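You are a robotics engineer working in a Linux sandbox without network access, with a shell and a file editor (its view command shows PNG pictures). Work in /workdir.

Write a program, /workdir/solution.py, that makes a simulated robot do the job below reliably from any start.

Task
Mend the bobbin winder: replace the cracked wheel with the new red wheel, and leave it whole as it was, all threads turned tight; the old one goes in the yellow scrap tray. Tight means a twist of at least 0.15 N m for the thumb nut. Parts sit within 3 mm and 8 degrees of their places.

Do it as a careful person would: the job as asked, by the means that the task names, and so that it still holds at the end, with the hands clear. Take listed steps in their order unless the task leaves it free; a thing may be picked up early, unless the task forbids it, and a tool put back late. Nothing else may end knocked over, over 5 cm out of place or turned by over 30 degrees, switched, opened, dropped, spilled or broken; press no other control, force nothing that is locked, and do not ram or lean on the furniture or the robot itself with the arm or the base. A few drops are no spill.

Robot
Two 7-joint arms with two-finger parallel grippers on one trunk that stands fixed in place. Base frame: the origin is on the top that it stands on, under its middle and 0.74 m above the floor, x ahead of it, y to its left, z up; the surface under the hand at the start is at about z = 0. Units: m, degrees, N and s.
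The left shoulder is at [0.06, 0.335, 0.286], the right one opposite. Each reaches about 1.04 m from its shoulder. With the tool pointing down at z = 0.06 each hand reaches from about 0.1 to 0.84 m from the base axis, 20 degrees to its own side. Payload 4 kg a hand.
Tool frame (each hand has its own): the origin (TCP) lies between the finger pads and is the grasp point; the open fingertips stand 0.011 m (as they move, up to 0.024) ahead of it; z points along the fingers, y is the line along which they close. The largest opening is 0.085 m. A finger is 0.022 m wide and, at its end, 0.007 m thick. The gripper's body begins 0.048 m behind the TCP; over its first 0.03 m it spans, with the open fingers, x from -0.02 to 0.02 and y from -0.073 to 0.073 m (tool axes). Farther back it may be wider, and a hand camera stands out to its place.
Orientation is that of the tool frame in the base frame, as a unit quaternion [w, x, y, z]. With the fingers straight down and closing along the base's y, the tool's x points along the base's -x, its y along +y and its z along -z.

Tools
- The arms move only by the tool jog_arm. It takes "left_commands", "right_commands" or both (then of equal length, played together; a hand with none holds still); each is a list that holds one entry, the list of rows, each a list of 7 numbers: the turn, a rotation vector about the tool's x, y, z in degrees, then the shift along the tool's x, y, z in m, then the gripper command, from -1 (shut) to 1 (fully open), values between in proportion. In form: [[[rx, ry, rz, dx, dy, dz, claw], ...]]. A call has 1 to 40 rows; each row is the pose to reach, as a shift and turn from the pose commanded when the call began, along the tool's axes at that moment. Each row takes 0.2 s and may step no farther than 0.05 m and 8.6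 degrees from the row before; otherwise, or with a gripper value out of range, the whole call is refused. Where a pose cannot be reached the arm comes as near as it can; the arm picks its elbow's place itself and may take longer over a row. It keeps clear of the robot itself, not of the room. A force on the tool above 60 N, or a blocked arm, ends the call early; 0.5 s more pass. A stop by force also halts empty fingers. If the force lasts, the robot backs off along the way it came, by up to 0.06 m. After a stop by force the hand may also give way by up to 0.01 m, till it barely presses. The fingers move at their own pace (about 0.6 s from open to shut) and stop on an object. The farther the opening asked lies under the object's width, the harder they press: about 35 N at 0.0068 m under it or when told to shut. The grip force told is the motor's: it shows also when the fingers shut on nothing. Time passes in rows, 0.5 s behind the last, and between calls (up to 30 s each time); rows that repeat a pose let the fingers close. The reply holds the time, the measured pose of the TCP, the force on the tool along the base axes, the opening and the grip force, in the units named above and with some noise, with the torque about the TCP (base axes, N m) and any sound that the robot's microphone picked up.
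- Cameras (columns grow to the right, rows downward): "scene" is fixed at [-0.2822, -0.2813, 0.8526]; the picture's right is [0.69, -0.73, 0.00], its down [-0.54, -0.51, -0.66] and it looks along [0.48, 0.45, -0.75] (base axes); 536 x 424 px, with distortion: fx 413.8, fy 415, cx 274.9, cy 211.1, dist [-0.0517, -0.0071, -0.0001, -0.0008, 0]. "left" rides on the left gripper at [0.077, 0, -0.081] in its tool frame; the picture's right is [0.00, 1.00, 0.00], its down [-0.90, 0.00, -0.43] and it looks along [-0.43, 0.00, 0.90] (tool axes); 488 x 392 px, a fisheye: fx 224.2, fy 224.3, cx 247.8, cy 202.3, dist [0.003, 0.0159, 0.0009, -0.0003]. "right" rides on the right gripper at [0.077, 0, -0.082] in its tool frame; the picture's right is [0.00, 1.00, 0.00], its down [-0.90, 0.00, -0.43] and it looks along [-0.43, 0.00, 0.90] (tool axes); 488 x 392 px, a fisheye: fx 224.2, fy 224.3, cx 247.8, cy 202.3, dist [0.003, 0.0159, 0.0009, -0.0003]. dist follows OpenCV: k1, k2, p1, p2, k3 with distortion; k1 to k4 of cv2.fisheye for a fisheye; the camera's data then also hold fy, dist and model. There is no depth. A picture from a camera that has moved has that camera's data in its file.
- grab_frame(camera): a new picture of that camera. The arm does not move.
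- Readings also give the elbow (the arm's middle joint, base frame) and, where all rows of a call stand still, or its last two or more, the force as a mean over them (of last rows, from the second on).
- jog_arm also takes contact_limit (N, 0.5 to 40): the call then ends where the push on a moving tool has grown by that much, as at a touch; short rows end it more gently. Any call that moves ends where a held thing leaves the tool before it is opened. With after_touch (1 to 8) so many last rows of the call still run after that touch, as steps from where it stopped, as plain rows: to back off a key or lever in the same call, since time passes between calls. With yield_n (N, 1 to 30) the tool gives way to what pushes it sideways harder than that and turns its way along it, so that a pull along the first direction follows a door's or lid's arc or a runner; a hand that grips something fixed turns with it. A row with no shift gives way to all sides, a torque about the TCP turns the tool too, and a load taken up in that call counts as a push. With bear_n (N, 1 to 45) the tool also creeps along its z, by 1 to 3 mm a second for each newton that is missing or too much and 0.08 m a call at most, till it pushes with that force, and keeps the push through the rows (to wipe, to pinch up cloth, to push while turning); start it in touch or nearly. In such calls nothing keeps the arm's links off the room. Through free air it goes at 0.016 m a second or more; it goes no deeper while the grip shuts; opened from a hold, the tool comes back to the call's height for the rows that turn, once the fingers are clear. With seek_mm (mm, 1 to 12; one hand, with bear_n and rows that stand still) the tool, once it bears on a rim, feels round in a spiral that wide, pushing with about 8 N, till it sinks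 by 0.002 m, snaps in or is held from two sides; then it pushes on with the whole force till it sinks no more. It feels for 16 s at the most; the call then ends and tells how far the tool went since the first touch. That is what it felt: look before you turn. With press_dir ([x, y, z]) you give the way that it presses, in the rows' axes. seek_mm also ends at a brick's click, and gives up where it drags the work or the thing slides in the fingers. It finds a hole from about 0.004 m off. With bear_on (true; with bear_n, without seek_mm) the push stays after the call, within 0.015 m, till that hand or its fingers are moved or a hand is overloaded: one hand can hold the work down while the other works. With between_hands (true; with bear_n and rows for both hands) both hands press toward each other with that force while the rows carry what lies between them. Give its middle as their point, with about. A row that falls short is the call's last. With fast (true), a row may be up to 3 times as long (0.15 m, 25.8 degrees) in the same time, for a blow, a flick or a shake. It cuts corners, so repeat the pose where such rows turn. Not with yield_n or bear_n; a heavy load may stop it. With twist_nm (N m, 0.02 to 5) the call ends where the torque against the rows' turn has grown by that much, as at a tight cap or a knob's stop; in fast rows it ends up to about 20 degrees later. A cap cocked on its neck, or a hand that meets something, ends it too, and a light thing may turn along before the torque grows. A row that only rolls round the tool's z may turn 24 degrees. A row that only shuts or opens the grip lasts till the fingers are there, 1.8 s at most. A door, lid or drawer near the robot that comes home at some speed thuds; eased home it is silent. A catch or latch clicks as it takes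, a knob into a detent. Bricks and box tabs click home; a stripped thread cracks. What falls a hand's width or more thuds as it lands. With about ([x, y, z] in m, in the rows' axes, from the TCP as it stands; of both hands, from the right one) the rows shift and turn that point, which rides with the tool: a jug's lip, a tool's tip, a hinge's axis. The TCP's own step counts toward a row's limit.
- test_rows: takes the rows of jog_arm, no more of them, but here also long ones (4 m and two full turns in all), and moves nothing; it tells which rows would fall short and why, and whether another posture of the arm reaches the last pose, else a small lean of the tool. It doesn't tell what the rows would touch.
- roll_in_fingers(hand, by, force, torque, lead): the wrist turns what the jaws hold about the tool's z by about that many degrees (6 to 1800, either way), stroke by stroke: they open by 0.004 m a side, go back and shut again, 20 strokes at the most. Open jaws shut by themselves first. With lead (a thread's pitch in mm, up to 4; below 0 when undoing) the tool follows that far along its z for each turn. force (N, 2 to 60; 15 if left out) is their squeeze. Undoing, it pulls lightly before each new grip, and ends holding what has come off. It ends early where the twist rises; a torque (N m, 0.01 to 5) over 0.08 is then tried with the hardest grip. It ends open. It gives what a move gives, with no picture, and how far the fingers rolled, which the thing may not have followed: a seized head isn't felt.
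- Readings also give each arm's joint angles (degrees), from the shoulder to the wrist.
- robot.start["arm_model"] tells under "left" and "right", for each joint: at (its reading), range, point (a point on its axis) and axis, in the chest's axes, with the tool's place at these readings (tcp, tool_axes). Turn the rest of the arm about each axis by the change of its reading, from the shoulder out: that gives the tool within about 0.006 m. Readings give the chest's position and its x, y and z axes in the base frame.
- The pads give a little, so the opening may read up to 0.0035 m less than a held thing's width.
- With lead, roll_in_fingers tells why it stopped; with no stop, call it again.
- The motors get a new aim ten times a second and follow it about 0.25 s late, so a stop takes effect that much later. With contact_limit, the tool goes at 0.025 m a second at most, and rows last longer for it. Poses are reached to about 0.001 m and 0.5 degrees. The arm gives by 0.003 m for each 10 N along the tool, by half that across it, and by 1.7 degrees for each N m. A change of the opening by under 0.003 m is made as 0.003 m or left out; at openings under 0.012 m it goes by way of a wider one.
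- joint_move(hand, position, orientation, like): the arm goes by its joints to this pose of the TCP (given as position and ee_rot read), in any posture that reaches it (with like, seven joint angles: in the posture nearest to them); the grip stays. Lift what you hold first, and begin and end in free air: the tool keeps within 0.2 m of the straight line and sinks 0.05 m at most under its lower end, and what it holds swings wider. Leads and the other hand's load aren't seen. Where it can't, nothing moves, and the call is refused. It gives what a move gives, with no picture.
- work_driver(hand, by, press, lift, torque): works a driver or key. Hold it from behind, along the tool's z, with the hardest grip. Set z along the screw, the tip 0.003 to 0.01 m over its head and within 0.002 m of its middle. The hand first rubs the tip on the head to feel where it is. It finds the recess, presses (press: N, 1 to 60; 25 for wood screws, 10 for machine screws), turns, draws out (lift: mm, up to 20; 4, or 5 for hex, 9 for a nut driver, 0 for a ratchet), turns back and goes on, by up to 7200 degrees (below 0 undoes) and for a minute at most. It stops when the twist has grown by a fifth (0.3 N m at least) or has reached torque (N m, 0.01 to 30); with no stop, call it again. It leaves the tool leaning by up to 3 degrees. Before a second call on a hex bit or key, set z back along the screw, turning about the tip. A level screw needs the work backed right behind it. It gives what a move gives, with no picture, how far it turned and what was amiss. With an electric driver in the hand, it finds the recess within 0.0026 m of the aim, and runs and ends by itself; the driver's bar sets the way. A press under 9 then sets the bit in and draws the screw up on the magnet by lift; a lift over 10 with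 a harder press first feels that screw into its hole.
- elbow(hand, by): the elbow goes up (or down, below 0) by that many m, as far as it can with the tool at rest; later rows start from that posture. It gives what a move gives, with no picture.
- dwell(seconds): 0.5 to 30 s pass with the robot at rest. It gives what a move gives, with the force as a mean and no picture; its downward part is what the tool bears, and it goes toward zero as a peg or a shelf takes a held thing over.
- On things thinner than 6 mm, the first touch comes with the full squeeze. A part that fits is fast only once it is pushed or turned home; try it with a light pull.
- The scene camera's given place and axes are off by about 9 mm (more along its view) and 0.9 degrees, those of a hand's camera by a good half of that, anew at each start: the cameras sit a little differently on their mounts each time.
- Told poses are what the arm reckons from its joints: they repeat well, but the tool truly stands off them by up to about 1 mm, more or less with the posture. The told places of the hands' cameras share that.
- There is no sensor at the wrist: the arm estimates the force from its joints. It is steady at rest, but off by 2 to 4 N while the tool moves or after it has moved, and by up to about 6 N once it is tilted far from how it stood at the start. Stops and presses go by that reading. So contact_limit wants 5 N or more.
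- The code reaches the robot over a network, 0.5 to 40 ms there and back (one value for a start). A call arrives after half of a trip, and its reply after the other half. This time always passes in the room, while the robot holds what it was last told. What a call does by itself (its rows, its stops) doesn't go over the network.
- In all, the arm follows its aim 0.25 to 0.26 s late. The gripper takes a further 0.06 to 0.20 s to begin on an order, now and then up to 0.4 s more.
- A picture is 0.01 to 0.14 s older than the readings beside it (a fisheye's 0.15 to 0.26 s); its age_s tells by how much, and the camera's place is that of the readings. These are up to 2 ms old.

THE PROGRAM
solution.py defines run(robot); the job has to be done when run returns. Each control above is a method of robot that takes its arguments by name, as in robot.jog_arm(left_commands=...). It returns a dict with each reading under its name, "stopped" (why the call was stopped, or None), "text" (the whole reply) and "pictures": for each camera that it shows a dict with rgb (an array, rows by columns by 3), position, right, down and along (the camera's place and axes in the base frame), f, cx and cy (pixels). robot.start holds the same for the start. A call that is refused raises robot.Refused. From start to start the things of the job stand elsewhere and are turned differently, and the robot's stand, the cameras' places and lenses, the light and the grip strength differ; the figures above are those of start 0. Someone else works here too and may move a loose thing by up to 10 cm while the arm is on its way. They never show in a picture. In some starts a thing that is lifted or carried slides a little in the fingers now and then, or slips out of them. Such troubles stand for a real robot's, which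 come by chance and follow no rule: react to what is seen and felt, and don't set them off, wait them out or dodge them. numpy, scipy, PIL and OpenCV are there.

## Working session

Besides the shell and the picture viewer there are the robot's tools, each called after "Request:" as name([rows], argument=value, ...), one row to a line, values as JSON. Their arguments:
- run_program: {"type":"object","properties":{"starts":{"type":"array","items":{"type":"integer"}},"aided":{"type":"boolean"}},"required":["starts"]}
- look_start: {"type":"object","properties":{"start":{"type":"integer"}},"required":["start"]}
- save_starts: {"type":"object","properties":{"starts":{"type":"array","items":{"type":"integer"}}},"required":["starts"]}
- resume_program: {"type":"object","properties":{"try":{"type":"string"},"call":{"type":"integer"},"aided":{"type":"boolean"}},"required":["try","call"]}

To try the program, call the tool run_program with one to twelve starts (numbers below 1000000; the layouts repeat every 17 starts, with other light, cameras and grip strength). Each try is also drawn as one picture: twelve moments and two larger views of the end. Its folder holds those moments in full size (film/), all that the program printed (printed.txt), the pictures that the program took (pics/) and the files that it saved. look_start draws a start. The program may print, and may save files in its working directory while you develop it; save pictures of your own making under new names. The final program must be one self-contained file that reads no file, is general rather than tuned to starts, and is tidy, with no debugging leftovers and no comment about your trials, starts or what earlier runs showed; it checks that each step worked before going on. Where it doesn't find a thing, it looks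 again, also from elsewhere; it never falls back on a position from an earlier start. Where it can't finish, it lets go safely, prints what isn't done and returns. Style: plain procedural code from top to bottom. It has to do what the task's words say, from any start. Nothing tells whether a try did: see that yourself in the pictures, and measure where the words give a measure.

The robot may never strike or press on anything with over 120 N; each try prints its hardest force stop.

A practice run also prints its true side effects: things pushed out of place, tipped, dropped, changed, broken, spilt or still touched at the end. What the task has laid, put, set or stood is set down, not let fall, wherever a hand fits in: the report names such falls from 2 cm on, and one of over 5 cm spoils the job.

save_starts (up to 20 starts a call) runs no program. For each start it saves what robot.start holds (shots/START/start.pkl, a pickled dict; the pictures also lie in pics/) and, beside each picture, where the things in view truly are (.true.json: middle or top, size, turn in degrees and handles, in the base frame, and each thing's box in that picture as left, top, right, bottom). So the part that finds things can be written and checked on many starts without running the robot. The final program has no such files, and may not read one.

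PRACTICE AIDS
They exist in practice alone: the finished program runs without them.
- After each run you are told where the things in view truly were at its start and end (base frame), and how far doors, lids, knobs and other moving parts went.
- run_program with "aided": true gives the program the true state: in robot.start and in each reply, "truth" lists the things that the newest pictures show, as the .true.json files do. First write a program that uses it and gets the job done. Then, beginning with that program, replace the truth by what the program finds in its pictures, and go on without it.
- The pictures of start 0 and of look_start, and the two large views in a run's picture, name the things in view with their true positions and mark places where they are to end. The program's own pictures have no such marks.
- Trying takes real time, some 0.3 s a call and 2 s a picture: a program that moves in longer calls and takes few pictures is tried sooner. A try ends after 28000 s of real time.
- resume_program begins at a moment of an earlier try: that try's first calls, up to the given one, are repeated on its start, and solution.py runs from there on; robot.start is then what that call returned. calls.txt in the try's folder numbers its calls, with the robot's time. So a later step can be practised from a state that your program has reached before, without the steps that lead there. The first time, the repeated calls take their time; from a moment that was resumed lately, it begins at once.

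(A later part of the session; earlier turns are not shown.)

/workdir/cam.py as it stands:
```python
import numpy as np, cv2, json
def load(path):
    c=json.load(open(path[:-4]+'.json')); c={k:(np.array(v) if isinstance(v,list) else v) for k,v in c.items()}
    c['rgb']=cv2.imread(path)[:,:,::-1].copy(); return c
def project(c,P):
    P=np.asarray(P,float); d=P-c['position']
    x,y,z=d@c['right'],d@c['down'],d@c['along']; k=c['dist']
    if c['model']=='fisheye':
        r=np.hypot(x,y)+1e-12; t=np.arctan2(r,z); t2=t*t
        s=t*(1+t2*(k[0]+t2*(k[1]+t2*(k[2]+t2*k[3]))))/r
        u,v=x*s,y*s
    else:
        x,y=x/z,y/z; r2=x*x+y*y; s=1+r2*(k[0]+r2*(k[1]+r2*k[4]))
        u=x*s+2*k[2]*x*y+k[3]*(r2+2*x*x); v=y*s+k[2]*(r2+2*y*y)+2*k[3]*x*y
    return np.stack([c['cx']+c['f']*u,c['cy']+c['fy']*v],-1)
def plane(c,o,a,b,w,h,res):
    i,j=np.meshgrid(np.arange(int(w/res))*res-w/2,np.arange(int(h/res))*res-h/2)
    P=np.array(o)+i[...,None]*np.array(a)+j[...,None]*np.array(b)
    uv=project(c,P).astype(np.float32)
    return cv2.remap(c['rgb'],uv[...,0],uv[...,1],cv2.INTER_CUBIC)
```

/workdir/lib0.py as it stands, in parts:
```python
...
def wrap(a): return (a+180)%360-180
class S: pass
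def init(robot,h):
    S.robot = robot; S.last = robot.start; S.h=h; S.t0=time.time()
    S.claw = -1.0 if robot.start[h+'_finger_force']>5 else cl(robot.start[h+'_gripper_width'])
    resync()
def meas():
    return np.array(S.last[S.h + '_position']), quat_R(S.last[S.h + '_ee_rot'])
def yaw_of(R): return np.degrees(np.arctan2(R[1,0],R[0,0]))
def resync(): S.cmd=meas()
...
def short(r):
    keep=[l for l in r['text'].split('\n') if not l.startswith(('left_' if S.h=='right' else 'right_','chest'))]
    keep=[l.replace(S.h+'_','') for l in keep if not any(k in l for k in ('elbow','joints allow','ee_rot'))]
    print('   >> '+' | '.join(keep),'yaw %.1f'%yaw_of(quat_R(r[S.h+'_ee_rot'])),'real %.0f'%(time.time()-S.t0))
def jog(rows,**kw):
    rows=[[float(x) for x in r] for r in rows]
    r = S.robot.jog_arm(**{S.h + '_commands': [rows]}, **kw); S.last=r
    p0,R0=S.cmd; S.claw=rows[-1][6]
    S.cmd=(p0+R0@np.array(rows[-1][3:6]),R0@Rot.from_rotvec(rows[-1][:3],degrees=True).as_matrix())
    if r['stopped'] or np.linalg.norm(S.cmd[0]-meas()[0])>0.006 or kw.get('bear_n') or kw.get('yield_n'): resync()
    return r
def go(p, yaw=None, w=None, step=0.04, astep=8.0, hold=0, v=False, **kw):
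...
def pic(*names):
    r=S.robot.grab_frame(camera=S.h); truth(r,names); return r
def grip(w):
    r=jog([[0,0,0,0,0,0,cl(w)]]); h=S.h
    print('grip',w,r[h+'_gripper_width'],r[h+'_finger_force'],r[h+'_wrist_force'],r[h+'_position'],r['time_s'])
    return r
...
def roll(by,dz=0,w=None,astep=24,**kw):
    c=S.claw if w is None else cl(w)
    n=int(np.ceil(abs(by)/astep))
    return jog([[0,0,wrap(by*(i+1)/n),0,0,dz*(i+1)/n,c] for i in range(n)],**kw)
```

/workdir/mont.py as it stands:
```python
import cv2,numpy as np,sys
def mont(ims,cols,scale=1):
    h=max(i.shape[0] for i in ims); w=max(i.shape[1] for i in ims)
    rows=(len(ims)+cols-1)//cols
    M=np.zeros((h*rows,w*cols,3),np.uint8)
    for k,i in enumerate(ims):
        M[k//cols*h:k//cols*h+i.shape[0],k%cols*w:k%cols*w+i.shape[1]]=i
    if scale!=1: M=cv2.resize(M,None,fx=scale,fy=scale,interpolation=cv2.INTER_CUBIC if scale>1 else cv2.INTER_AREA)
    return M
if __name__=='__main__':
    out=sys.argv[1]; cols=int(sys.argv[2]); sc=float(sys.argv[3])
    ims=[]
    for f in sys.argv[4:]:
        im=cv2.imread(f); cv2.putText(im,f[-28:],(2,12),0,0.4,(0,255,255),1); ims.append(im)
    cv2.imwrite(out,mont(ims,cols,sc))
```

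```bash
cd /workdir; for s in 3 14; do cut -c1-700 runs/008_start$s/printed.txt | head -9; done; grep -l "out of reach" runs/008*/printed.txt; python3 mont.py v/a.png 4 0.9 $(for s in 1 3 10 11 16 4; do ls runs/008_start$s/pics/*.png | sed -n 4,5p; done)
```

```text
go [0.4147 0.6279 0.37  ] err [-0.3 -0.1  0.6] yaw 180.0  F [1.4, 0.3, 0.2] w 0.085 t 1.1
go [0.23 0.2  0.37] err [ 0.5 -0.4 -0.3] yaw -19.9  F [-0.1, 0.1, 0.1] w 0.085 t 6.7
   >> time_s: 6.7 | position: [0.2305, 0.1996, 0.3697] | wrist_force: [-0.1, 0.1, 0.1] | wrist_torque: [0.1, -0.11, 0.03] | gripper_width: 0.085 | finger_force: 0.1 | joint angles: [8.5, -14.3, -20.1, 105.9, -4.8, 87.7, -7.9] yaw -19.9 real 16
go [0.16 0.66 0.37] err [-0.7  1.1  0.1] yaw 60.1  F [0.2, -1.8, 1.2] w 0.085 t 9.6
   >> time_s: 9.6 | position: [0.1593, 0.6611, 0.3701] | wrist_force: [0.2, -1.8, 1.2] | wrist_torque: [0.21, -0.18, 0.11] | gripper_width: 0.085 | finger_force: 0.0 | joint angles: [-25.4, 5.3, 53.7, 91.3, -4.1, 86.0, 19.2] yaw 60.1 real 30
go [0.3719 0.0554 0.37  ] err [ 0.3 -0.2 -0.1] yaw 180.0  F [-0.3, -1.5, 0.4] w 0.085 t 10.5
go [ 0.23 -0.2   0.37] err [12.7 23.2 -7.4] yaw 33.2 STOP F [0.6, -1.2, 0.3] w 0.085 t 14.8
   >> time_s: 14.8 | position: [0.2427, -0.1768, 0.3626] | wrist_force: [0.6, -1.2, 0.3] | wrist_torque: [0.04, 0.1, 0.11] | gripper_width: 0.085 | finger_force: 0.1 | joint angles: [55.5, -9.6, 12.1, 104.7, 2.6, 86.4, -10.5] | the right upper arm leant on something, up to 56 N | hardest press of base, trunk or arm so far: 51 N | stops so far: 1 | stopped in row 19 (right hand): the arm was blocked (upper arm on something outside); the commanded pose is now the measured one yaw 33.2 real 45
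go [0.185 0.099 0.37 ] err [-0.6  1.5  0.6] yaw 90.2  F [-0.8, -0.1, -0.9] w 0.085 t 16.9
go [0.4767 0.5016 0.37  ] err [-0.7  0.   0.2] yaw 180.0  F [0.8, -1.3, -0.1] w 0.0851 t 1.1
go [0.23 0.2  0.37] err [-0.7 -0.3  0.1] yaw -20.0  F [-1.6, -0.5, 0.5] w 0.0851 t 6.6
   >> time_s: 6.6 | position: [0.2293, 0.1997, 0.3701] | wrist_force: [-1.6, -0.5, 0.5] | wrist_torque: [0.12, -0.18, -0.04] | gripper_width: 0.0851 | finger_force: 0.0 | joint angles: [62.0, -15.1, 17.3, 106.9, 4.4, 87.7, -25.4] yaw -20.0 real 18
go [0.16 0.66 0.37] err [-0.4 -0.5  0.4] yaw 60.1  F [-2.2, -0.4, 1.1] w 0.0851 t 9.7
   >> time_s: 9.7 | position: [0.1596, 0.6595, 0.3704] | wrist_force: [-2.2, -0.4, 1.1] | wrist_torque: [0.11, -0.38, -0.05] | gripper_width: 0.0851 | finger_force: 0.1 | joint angles: [45.4, -39.1, 69.8, 91.9, 37.0, 101.0, -32.6] yaw 60.1 real 31
go [0.374  0.0391 0.37  ] err [-0.2  0.1  0.6] yaw 179.9  F [0.1, -0.6, 0.6] w 0.0851 t 10.6
go [ 0.23 -0.2   0.37] err [12.  21.6 -7.8] yaw 32.8 STOP F [0.0, -0.2, 1.2] w 0.0851 t 14.9
   >> time_s: 14.9 | position: [0.242, -0.1784, 0.3622] | wrist_force: [0.0, -0.2, 1.2] | wrist_torque: [0.18, 0.19, -0.1] | gripper_width: 0.0851 | finger_force: 0.1 | joint angles: [56.3, -9.6, 12.9, 104.8, 2.7, 86.6, -11.2] | the right upper arm leant on something, up to 66 N | hardest press of base, trunk or arm so far: 66 N | stops so far: 1 | stopped in row 19 (right hand): the arm was blocked (upper arm on something outside); the commanded pose is now the measured one yaw 32.8 real 43
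go [0.185 0.099 0.37 ] err [0.3 1.2 1. ] yaw 90.0  F [0.0, -0.4, 1.4] w 0.0851 t 17.2
```

View /workdir/v/a.png

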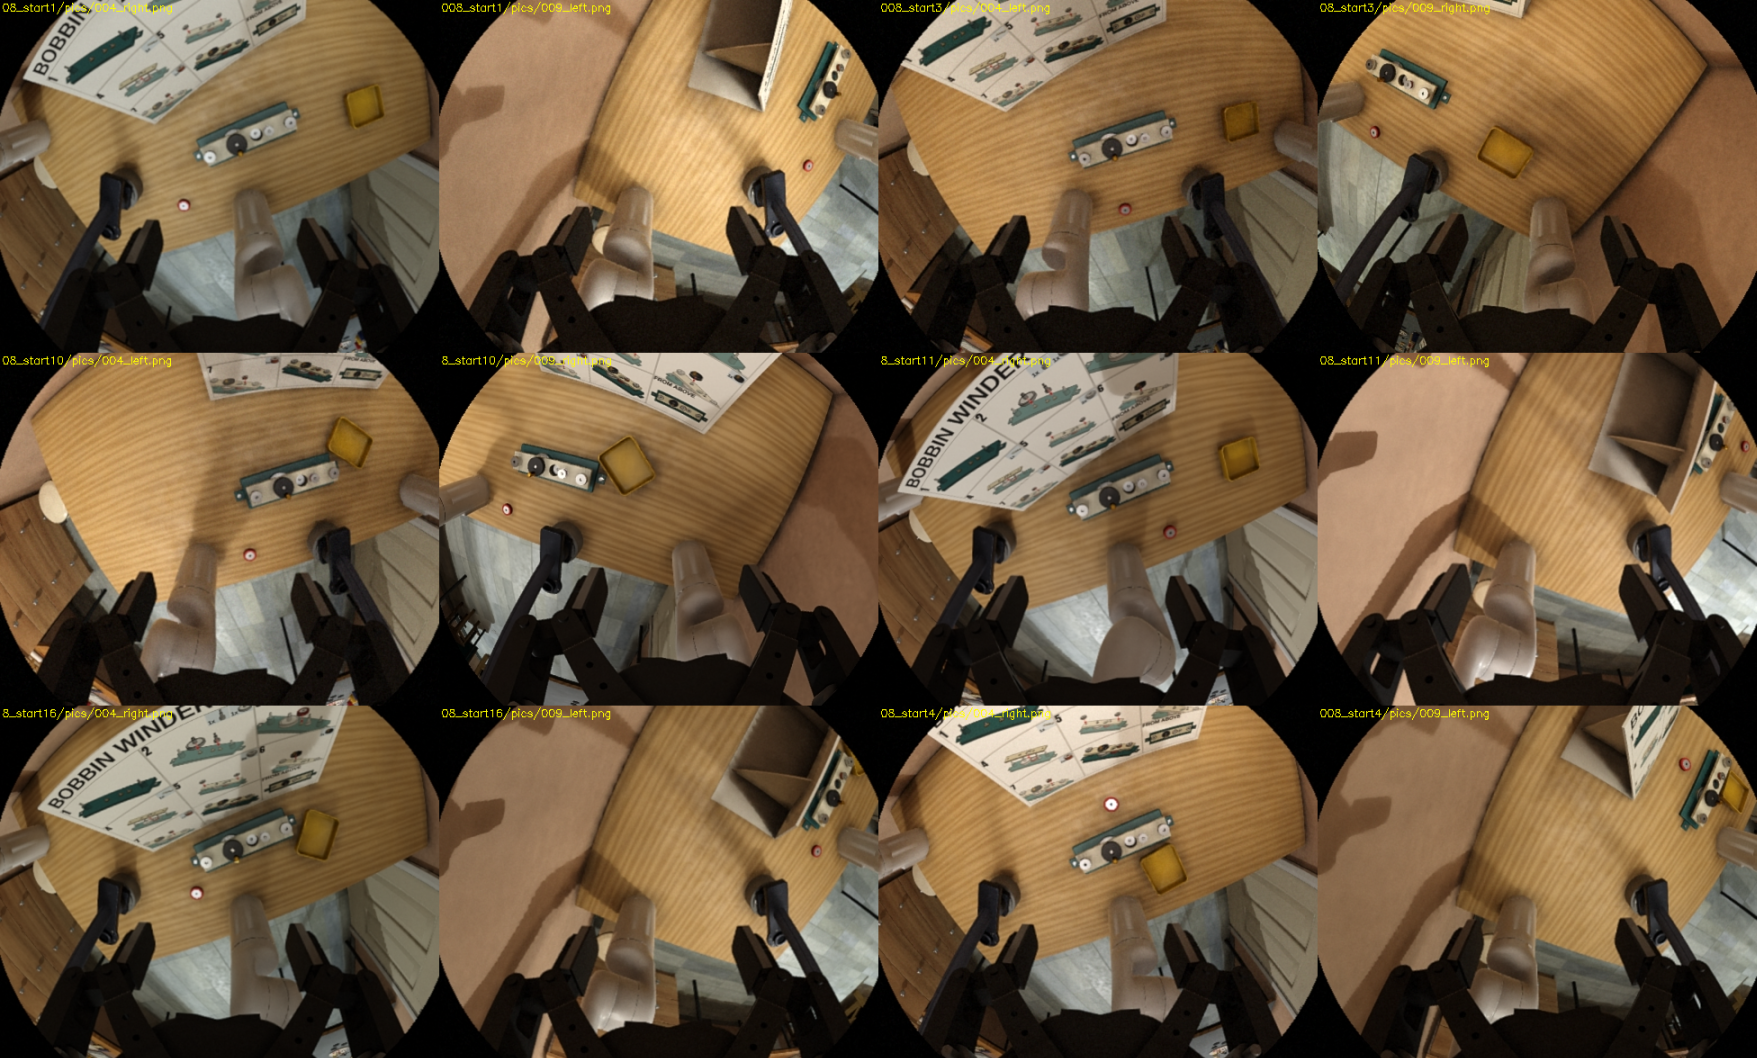

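View /workdir/runs/008_start3/film.png

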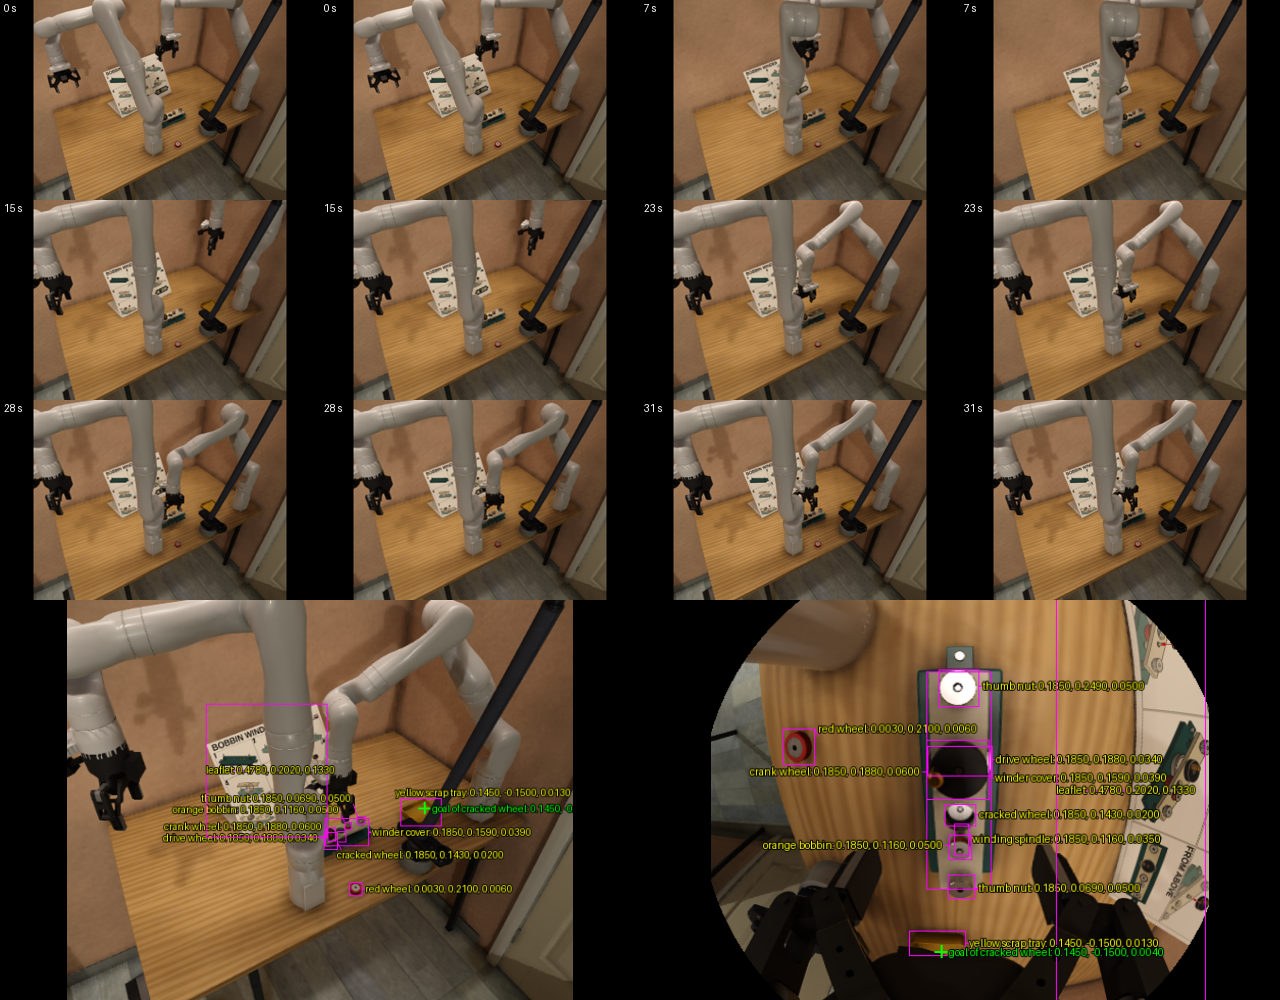

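```bash
cd /workdir; python3 - <<'E'
from cam import *
from mont import mont
import glob
ims=[]
for s,ks in ((3,(3,4)),(10,(3,4)),(11,(3,4)),(16,(3,5))):
  fs=sorted(glob.glob(f'runs/008_start{s}/pics/*.png'))
  for k in ks:
    c=load(fs[k])
    im=plane(c,[0.3,0,0],[0,-1,0],[-1,0,0],1.8,1.3,0.003)[:,:,::-1].copy()
    px=lambda x,y:(int((0.9-y)/0.003),int((0.95-x)/0.003))
    for x in np.arange(-0.2,0.9,0.2):
        cv2.line(im,px(x,0.9),px(x,-0.9),(255,255,0),1); cv2.putText(im,'%.1f'%x,px(x,0.9),0,0.4,(255,255,0))
    for y in np.arange(-0.8,0.9,0.2):
        cv2.line(im,px(-0.35,y),px(0.95,y),(255,255,0),1); cv2.putText(im,'%.1f'%y,px(0.9,y),0,0.4,(255,255,0))
    ims.append(im)
cv2.imwrite('v/a.png',mont([ims[i] for i in (0,1,3,4,5,7)],3))
E
```

```text
(no output)
```

View /workdir/v/a.png

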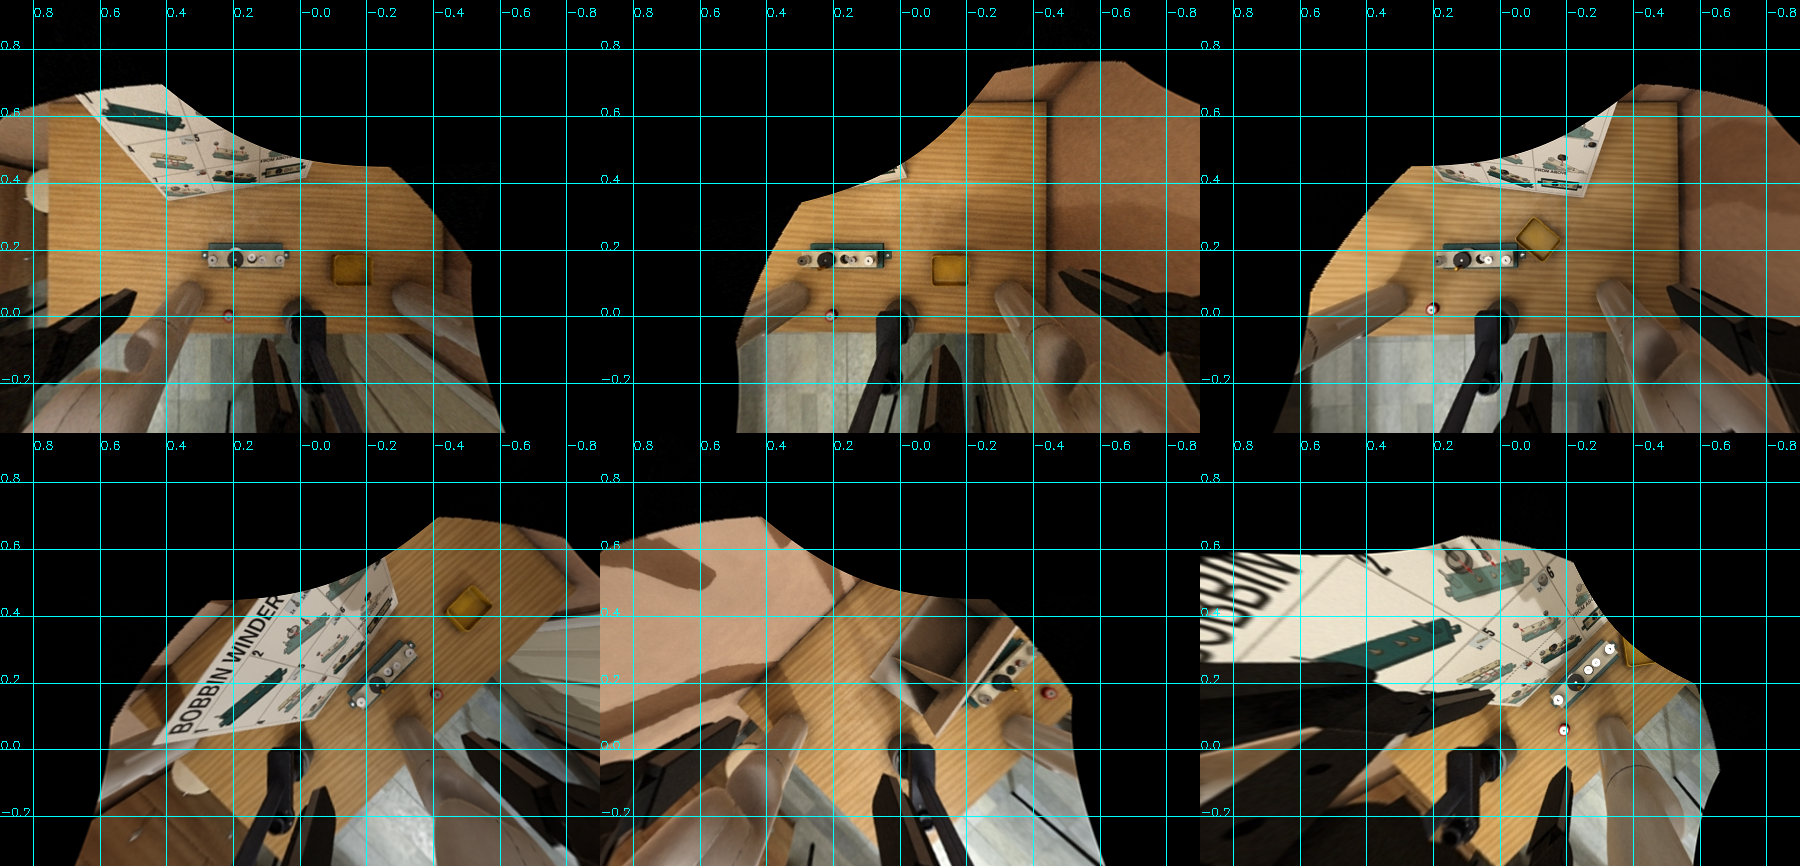

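```bash
cd /workdir; cat > body.py <<'E'
import builtins
LOG=open('log.txt','w')
def print(*a): builtins.print(*a,file=LOG,flush=True)
def use(h):
    S.h=h; S.claw=1.0; resync()
def d(y): return np.array([np.cos(np.radians(y)),np.sin(np.radians(y))])
def still(n=2): return [[0,0,0,0,0,0,S.claw]]*n
def trial(xy,ztop,zend,offs,name,yaw):
    for o in offs:
        print('--- trial',name,o)
        q=np.array(xy)+np.array(o[:2])/1000
        go([*q,ztop+0.004],yaw+(o[2] if len(o)>2 else 0))
        r=go([*q,zend-0.003],step=0.002,contact_limit=6)
        print('   depth left mm',round((meas()[0][2]-zend)*1000,1)); pic(name,'drive')
        if meas()[0][2]-zend>0.002:
            r=jog(still(),bear_n=6,seek_mm=2.5); short(r)
            print('   depth left mm',round((meas()[0][2]-zend)*1000,1)); pic(name,'drive')
        if meas()[0][2]-zend>0.002 and name=='crank':
            r=roll(-40,astep=3,bear_n=3); short(r)
            print('   depth left mm',round((meas()[0][2]-zend)*1000,1)); pic(name,'drive')
        if o is not offs[-1]:
            go([*meas()[0][:2],ztop+0.004],step=0.005)
def strokes(xy,y0,n,sign,astep=24,**kw):
    # sign +1 tightens
    for i in range(n):
        grip(0.035); roll(wrap(yaw_of(meas()[1])-(y0+sign*75)),astep=astep)
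        grip(0); r=roll(sign*150,sign*0.001*150/360,astep=astep,**kw); short(r)
        if r['stopped']: return True
def run(robot):
    init(robot,'right')
    T={t['name']:t for t in robot.start['truth']}
    c=np.array(T['winder cover']['centre'])[:2]; a=T['winder cover']['yaw']
    if a==-45: c=np.array([0.2304,-0.2517])
    work='right' if c[1]>0 else 'left'; idle='left' if work=='right' else 'right'; s=1 if work=='left' else -1
    use(idle); go([0.315,-0.585*s,0.40],-45*s,astep=8.5,v=True); pic()
    use(work); base=np.array([0.06,0.33*s]); rad=np.degrees(np.arctan2(*(c-base)[::-1]))
    p=meas()[0]; go([p[0],p[1],0.37])
    for k,rel in enumerate((-80*s,0,80*s)):
        go([0.27,c[1]*0.8,0.37],rad+rel,astep=8.5,hold=1,v=True); pic()
    y0=a if abs(wrap(a-rad))<90 else a+180
    go([*c,0.37],y0,astep=8.5); go([*c,0.13])
    at=lambda u:c+u*d(a)
    mode=int(abs(T['leaflet']['yaw']))%2
    print('mode',mode)
    if mode==0:
        go([*at(0.043),0.11],y0,0.034); go([*at(0.043),0.070]); grip(0); go([*at(0.043),0.10],step=0.01); pic('bobbin')
        trial(at(0.043),0.083,0.070,[(2,0),(0,-1),(-0.7,0),(0,0)],'bobbin',y0)
        grip(0.034); go([*at(0.043),0.125]); pic('bobbin')
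        yc=y0+90 if abs(wrap(y0+90-rad))<90 else y0-90
        go([*at(-0.029),0.125],yc,0.055); go([*at(-0.029),0.0695]); grip(0); go([*at(-0.029),0.10],step=0.01); pic('crank')
        trial(at(-0.029),0.0795,0.0695,[(0,0,0),(2,0,0),(0,1,0),(0,0,4),(0,0,8),(0,0,14),(0,0,22),(1,0,30)],'crank',yc)
        grip(0.055); go([*at(-0.029),0.125]); pic('crank','drive')
    else:
        n=at(0.09)
        go([*n,0.125],y0,0.036); go([*n,0.070])
        strokes(n,rad,6,-1,24); pic('nut'); strokes(n,rad,6,-1,16); pic('nut');strokes(n,rad,5,-1,12); pic('nut')
        z=meas()[0][2]; r=go([*n,z+0.02],step=0.003,contact_limit=8); pic('nut')
        if r['stopped']: return
        for o,seek in (((0,0),0),((1.2,0),0),((0,2.2),1),((1.0,1.0),1),((0,0),1)):
            print('--- nut',o,seek)
            q=n+np.array(o)/1000
            go([*q,z+0.006],rad+75); go([*q,z-0.005],step=0.001,contact_limit=5); pic('nut')
            if seek: short(jog(still(),bear_n=5,seek_mm=2.5)); pic('nut')
            short(roll(150,astep=12,bear_n=4)); pic('nut')
            r=go(meas()[0]+[0,0,0.004],step=0.001,contact_limit=6,v=True); pic('nut')
            if o==(0,0) and seek: break
            short(roll(-200,-0.0005,astep=16)); r=go([*meas()[0][:2],z+0.006],step=0.001,contact_limit=6,v=True); pic('nut')
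        for i in range(20):
            if strokes(n,rad,1,1,16,twist_nm=0.2): 
                pic('nut')
                if i>12: break
        pic('nut')
        for t in (0.15,0.25,0.35):
            r=robot.roll_in_fingers(hand=work,by=90,force=25,torque=t,lead=1.0); S.last=r; short(r); resync(); pic('nut')
        grip(0)
        for i in range(8): short(roll(-1.5)) 
        pic('nut')
E
cat lib0.py body.py > solution.py
```

```text
(no output)
```

Request:
run_program(starts=[0,2,3,8], aided=true)

```text
start 0: the program ran to its end; ended at 392 s after 223 calls; force stops 0; side effects: winder nut1 is still touched; picture: runs/009_start0/film.png
truly, at the start (base frame, m): drive wheel middle [0.185, 0.188, 0.034], turned -90.0 degrees; winding spindle middle [0.185, 0.116, 0.035], turned -90.0 degrees; red wheel middle [0.1, 0.186, 0.006], turned -117.0 degrees; winder cover middle [0.185, 0.159, 0.039], turned -90.0 degrees; crank wheel middle [0.185, 0.188, 0.06], turned -90.0 degrees; orange bobbin middle [0.185, 0.116, 0.05], turned -90.0 degrees; thumb nut middle [0.185, 0.249, 0.05], turned -90.0 degrees; thumb nut middle [0.185, 0.069, 0.05], turned -90.0 degrees; cracked wheel middle [0.185, 0.143, 0.02], turned -90.0 degrees; winder scrap top [0.145, -0.15, 0.004], turned -90.0 degrees; leaflet middle [0.5, 0.103, 0.133], turned -87.0 degrees; yellow scrap tray middle [0.145, -0.15, 0.013], turned -90.0 degrees
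truly, at the end (base frame, m): drive wheel middle [0.185, 0.188, 0.034], turned -90.0 degrees; winding spindle middle [0.185, 0.116, 0.035], turned -90.0 degrees; red wheel middle [0.1, 0.186, 0.006], turned -117.0 degrees; winder cover middle [0.185, 0.159, 0.039], turned -90.0 degrees; crank wheel middle [0.185, 0.188, 0.06], turned -90.0 degrees; orange bobbin middle [0.185, 0.116, 0.05], turned -90.0 degrees; thumb nut middle [0.185, 0.249, 0.05], turned -90.0 degrees; thumb nut middle [0.185, 0.069, 0.05], turned -84.0 degrees; cracked wheel middle [0.185, 0.143, 0.02], turned -90.0 degrees; winder scrap top [0.145, -0.15, 0.004], turned -90.0 degrees; yellow scrap tray middle [0.145, -0.15, 0.013], turned -90.0 degrees; leaflet middle [0.5, 0.103, 0.133], turned -87.0 degrees

start 2: the program ran to its end; ended at 424 s after 214 calls; force stops 0; side effects: winder nut1 is still touched; picture: runs/009_start2/film.png
truly, at the start (base frame, m): drive wheel middle [0.21, -0.231, 0.034], turned -45.0 degrees; red wheel middle [0.073, -0.126, 0.006], turned 15.0 degrees; winder cover middle [0.23, -0.252, 0.039], turned -45.0 degrees; crank wheel middle [0.21, -0.231, 0.06], turned -45.0 degrees; orange bobbin middle [0.261, -0.282, 0.05], turned -45.0 degrees; thumb nut middle [0.167, -0.188, 0.05], turned -45.0 degrees; thumb nut middle [0.294, -0.315, 0.05], turned -45.0 degrees; cracked wheel middle [0.242, -0.263, 0.02], turned -45.0 degrees; winder scrap top [0.367, -0.378, 0.004], turned 32.0 degrees; leaflet middle [0.371, -0.116, 0.133], turned -45.0 degrees; yellow scrap tray middle [0.367, -0.378, 0.013], turned 32.0 degrees
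truly, at the end (base frame, m): drive wheel middle [0.21, -0.231, 0.034], turned -45.0 degrees; winding spindle middle [0.261, -0.282, 0.035], turned -45.0 degrees; red wheel middle [0.073, -0.126, 0.006], turned 15.0 degrees; winder cover middle [0.23, -0.252, 0.039], turned -45.0 degrees; crank wheel middle [0.21, -0.231, 0.06], turned -45.0 degrees; orange bobbin middle [0.261, -0.282, 0.05], turned -45.0 degrees; thumb nut middle [0.167, -0.188, 0.05], turned -45.0 degrees; thumb nut middle [0.294, -0.315, 0.05], turned -40.0 degrees; cracked wheel middle [0.242, -0.263, 0.02], turned -45.0 degrees; winder scrap top [0.367, -0.378, 0.004], turned 32.0 degrees; yellow scrap tray middle [0.367, -0.378, 0.013], turned 32.0 degrees; leaflet middle [0.371, -0.116, 0.133], turned -45.0 degrees

start 3: the program ran to its end; ended at 124 s after 85 calls; force stops 0; side effects: none; picture: runs/009_start3/film.png
truly, at the start (base frame, m): drive wheel middle [0.185, 0.188, 0.034], turned -90.0 degrees; winding spindle middle [0.185, 0.116, 0.035], turned -90.0 degrees; red wheel middle [0.003, 0.21, 0.006], turned 159.0 degrees; winder cover middle [0.185, 0.159, 0.039], turned -90.0 degrees; crank wheel middle [0.185, 0.188, 0.06], turned -90.0 degrees; orange bobbin middle [0.185, 0.116, 0.05], turned -90.0 degrees; thumb nut middle [0.185, 0.249, 0.05], turned -90.0 degrees; thumb nut middle [0.185, 0.069, 0.05], turned -90.0 degrees; cracked wheel middle [0.185, 0.143, 0.02], turned -90.0 degrees; winder scrap top [0.145, -0.15, 0.004], turned -90.0 degrees; leaflet middle [0.478, 0.202, 0.133], turned -80.0 degrees; yellow scrap tray middle [0.145, -0.15, 0.013], turned -90.0 degrees
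truly, at the end (base frame, m): drive wheel middle [0.185, 0.188, 0.034], turned -70.0 degrees; red wheel middle [0.003, 0.21, 0.006], turned 159.0 degrees; winder cover middle [0.185, 0.159, 0.039], turned -90.0 degrees; crank wheel middle [0.185, 0.188, 0.06], turned -60.0 degrees; orange bobbin middle [0.185, 0.117, 0.05], turned -90.0 degrees; thumb nut middle [0.185, 0.249, 0.05], turned -90.0 degrees; thumb nut middle [0.185, 0.069, 0.05], turned -90.0 degrees; cracked wheel middle [0.185, 0.143, 0.02], turned -89.0 degrees; winder scrap top [0.145, -0.15, 0.004], turned -90.0 degrees; leaflet middle [0.478, 0.202, 0.133], turned -80.0 degrees; yellow scrap tray middle [0.145, -0.15, 0.013], turned -90.0 degrees

start 8: the program ran to its end; ended at 114 s after 83 calls; force stops 0; side effects: none; picture: runs/009_start8/film.png
truly, at the start (base frame, m): drive wheel middle [0.21, -0.231, 0.034], turned -45.0 degrees; red wheel middle [0.146, -0.084, 0.006], turned -178.0 degrees; winder cover middle [0.231, -0.252, 0.039], turned -45.0 degrees; crank wheel middle [0.21, -0.231, 0.06], turned -45.0 degrees; orange bobbin middle [0.261, -0.282, 0.05], turned -45.0 degrees; thumb nut middle [0.167, -0.188, 0.05], turned -45.0 degrees; thumb nut middle [0.294, -0.315, 0.05], turned -45.0 degrees; cracked wheel middle [0.242, -0.263, 0.02], turned -45.0 degrees; winder scrap top [0.421, -0.499, 0.004], turned -45.0 degrees; leaflet middle [0.447, -0.081, 0.133], turned -36.0 degrees; yellow scrap tray middle [0.421, -0.499, 0.013], turned -45.0 degrees
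truly, at the end (base frame, m): drive wheel middle [0.21, -0.231, 0.034], turned -38.0 degrees; winding spindle middle [0.261, -0.282, 0.035], turned -46.0 degrees; red wheel middle [0.146, -0.084, 0.006], turned -178.0 degrees; winder cover middle [0.231, -0.252, 0.039], turned -45.0 degrees; crank wheel middle [0.21, -0.231, 0.06], turned 24.0 degrees; orange bobbin middle [0.26, -0.282, 0.05], turned -45.0 degrees; thumb nut middle [0.167, -0.188, 0.05], turned -45.0 degrees; thumb nut middle [0.294, -0.315, 0.05], turned -45.0 degrees; cracked wheel middle [0.242, -0.263, 0.02], turned -45.0 degrees; winder scrap top [0.421, -0.499, 0.004], turned -45.0 degrees; leaflet middle [0.447, -0.081, 0.133], turned -36.0 degrees; yellow scrap tray middle [0.421, -0.499, 0.013], turned -45.0 degrees
```

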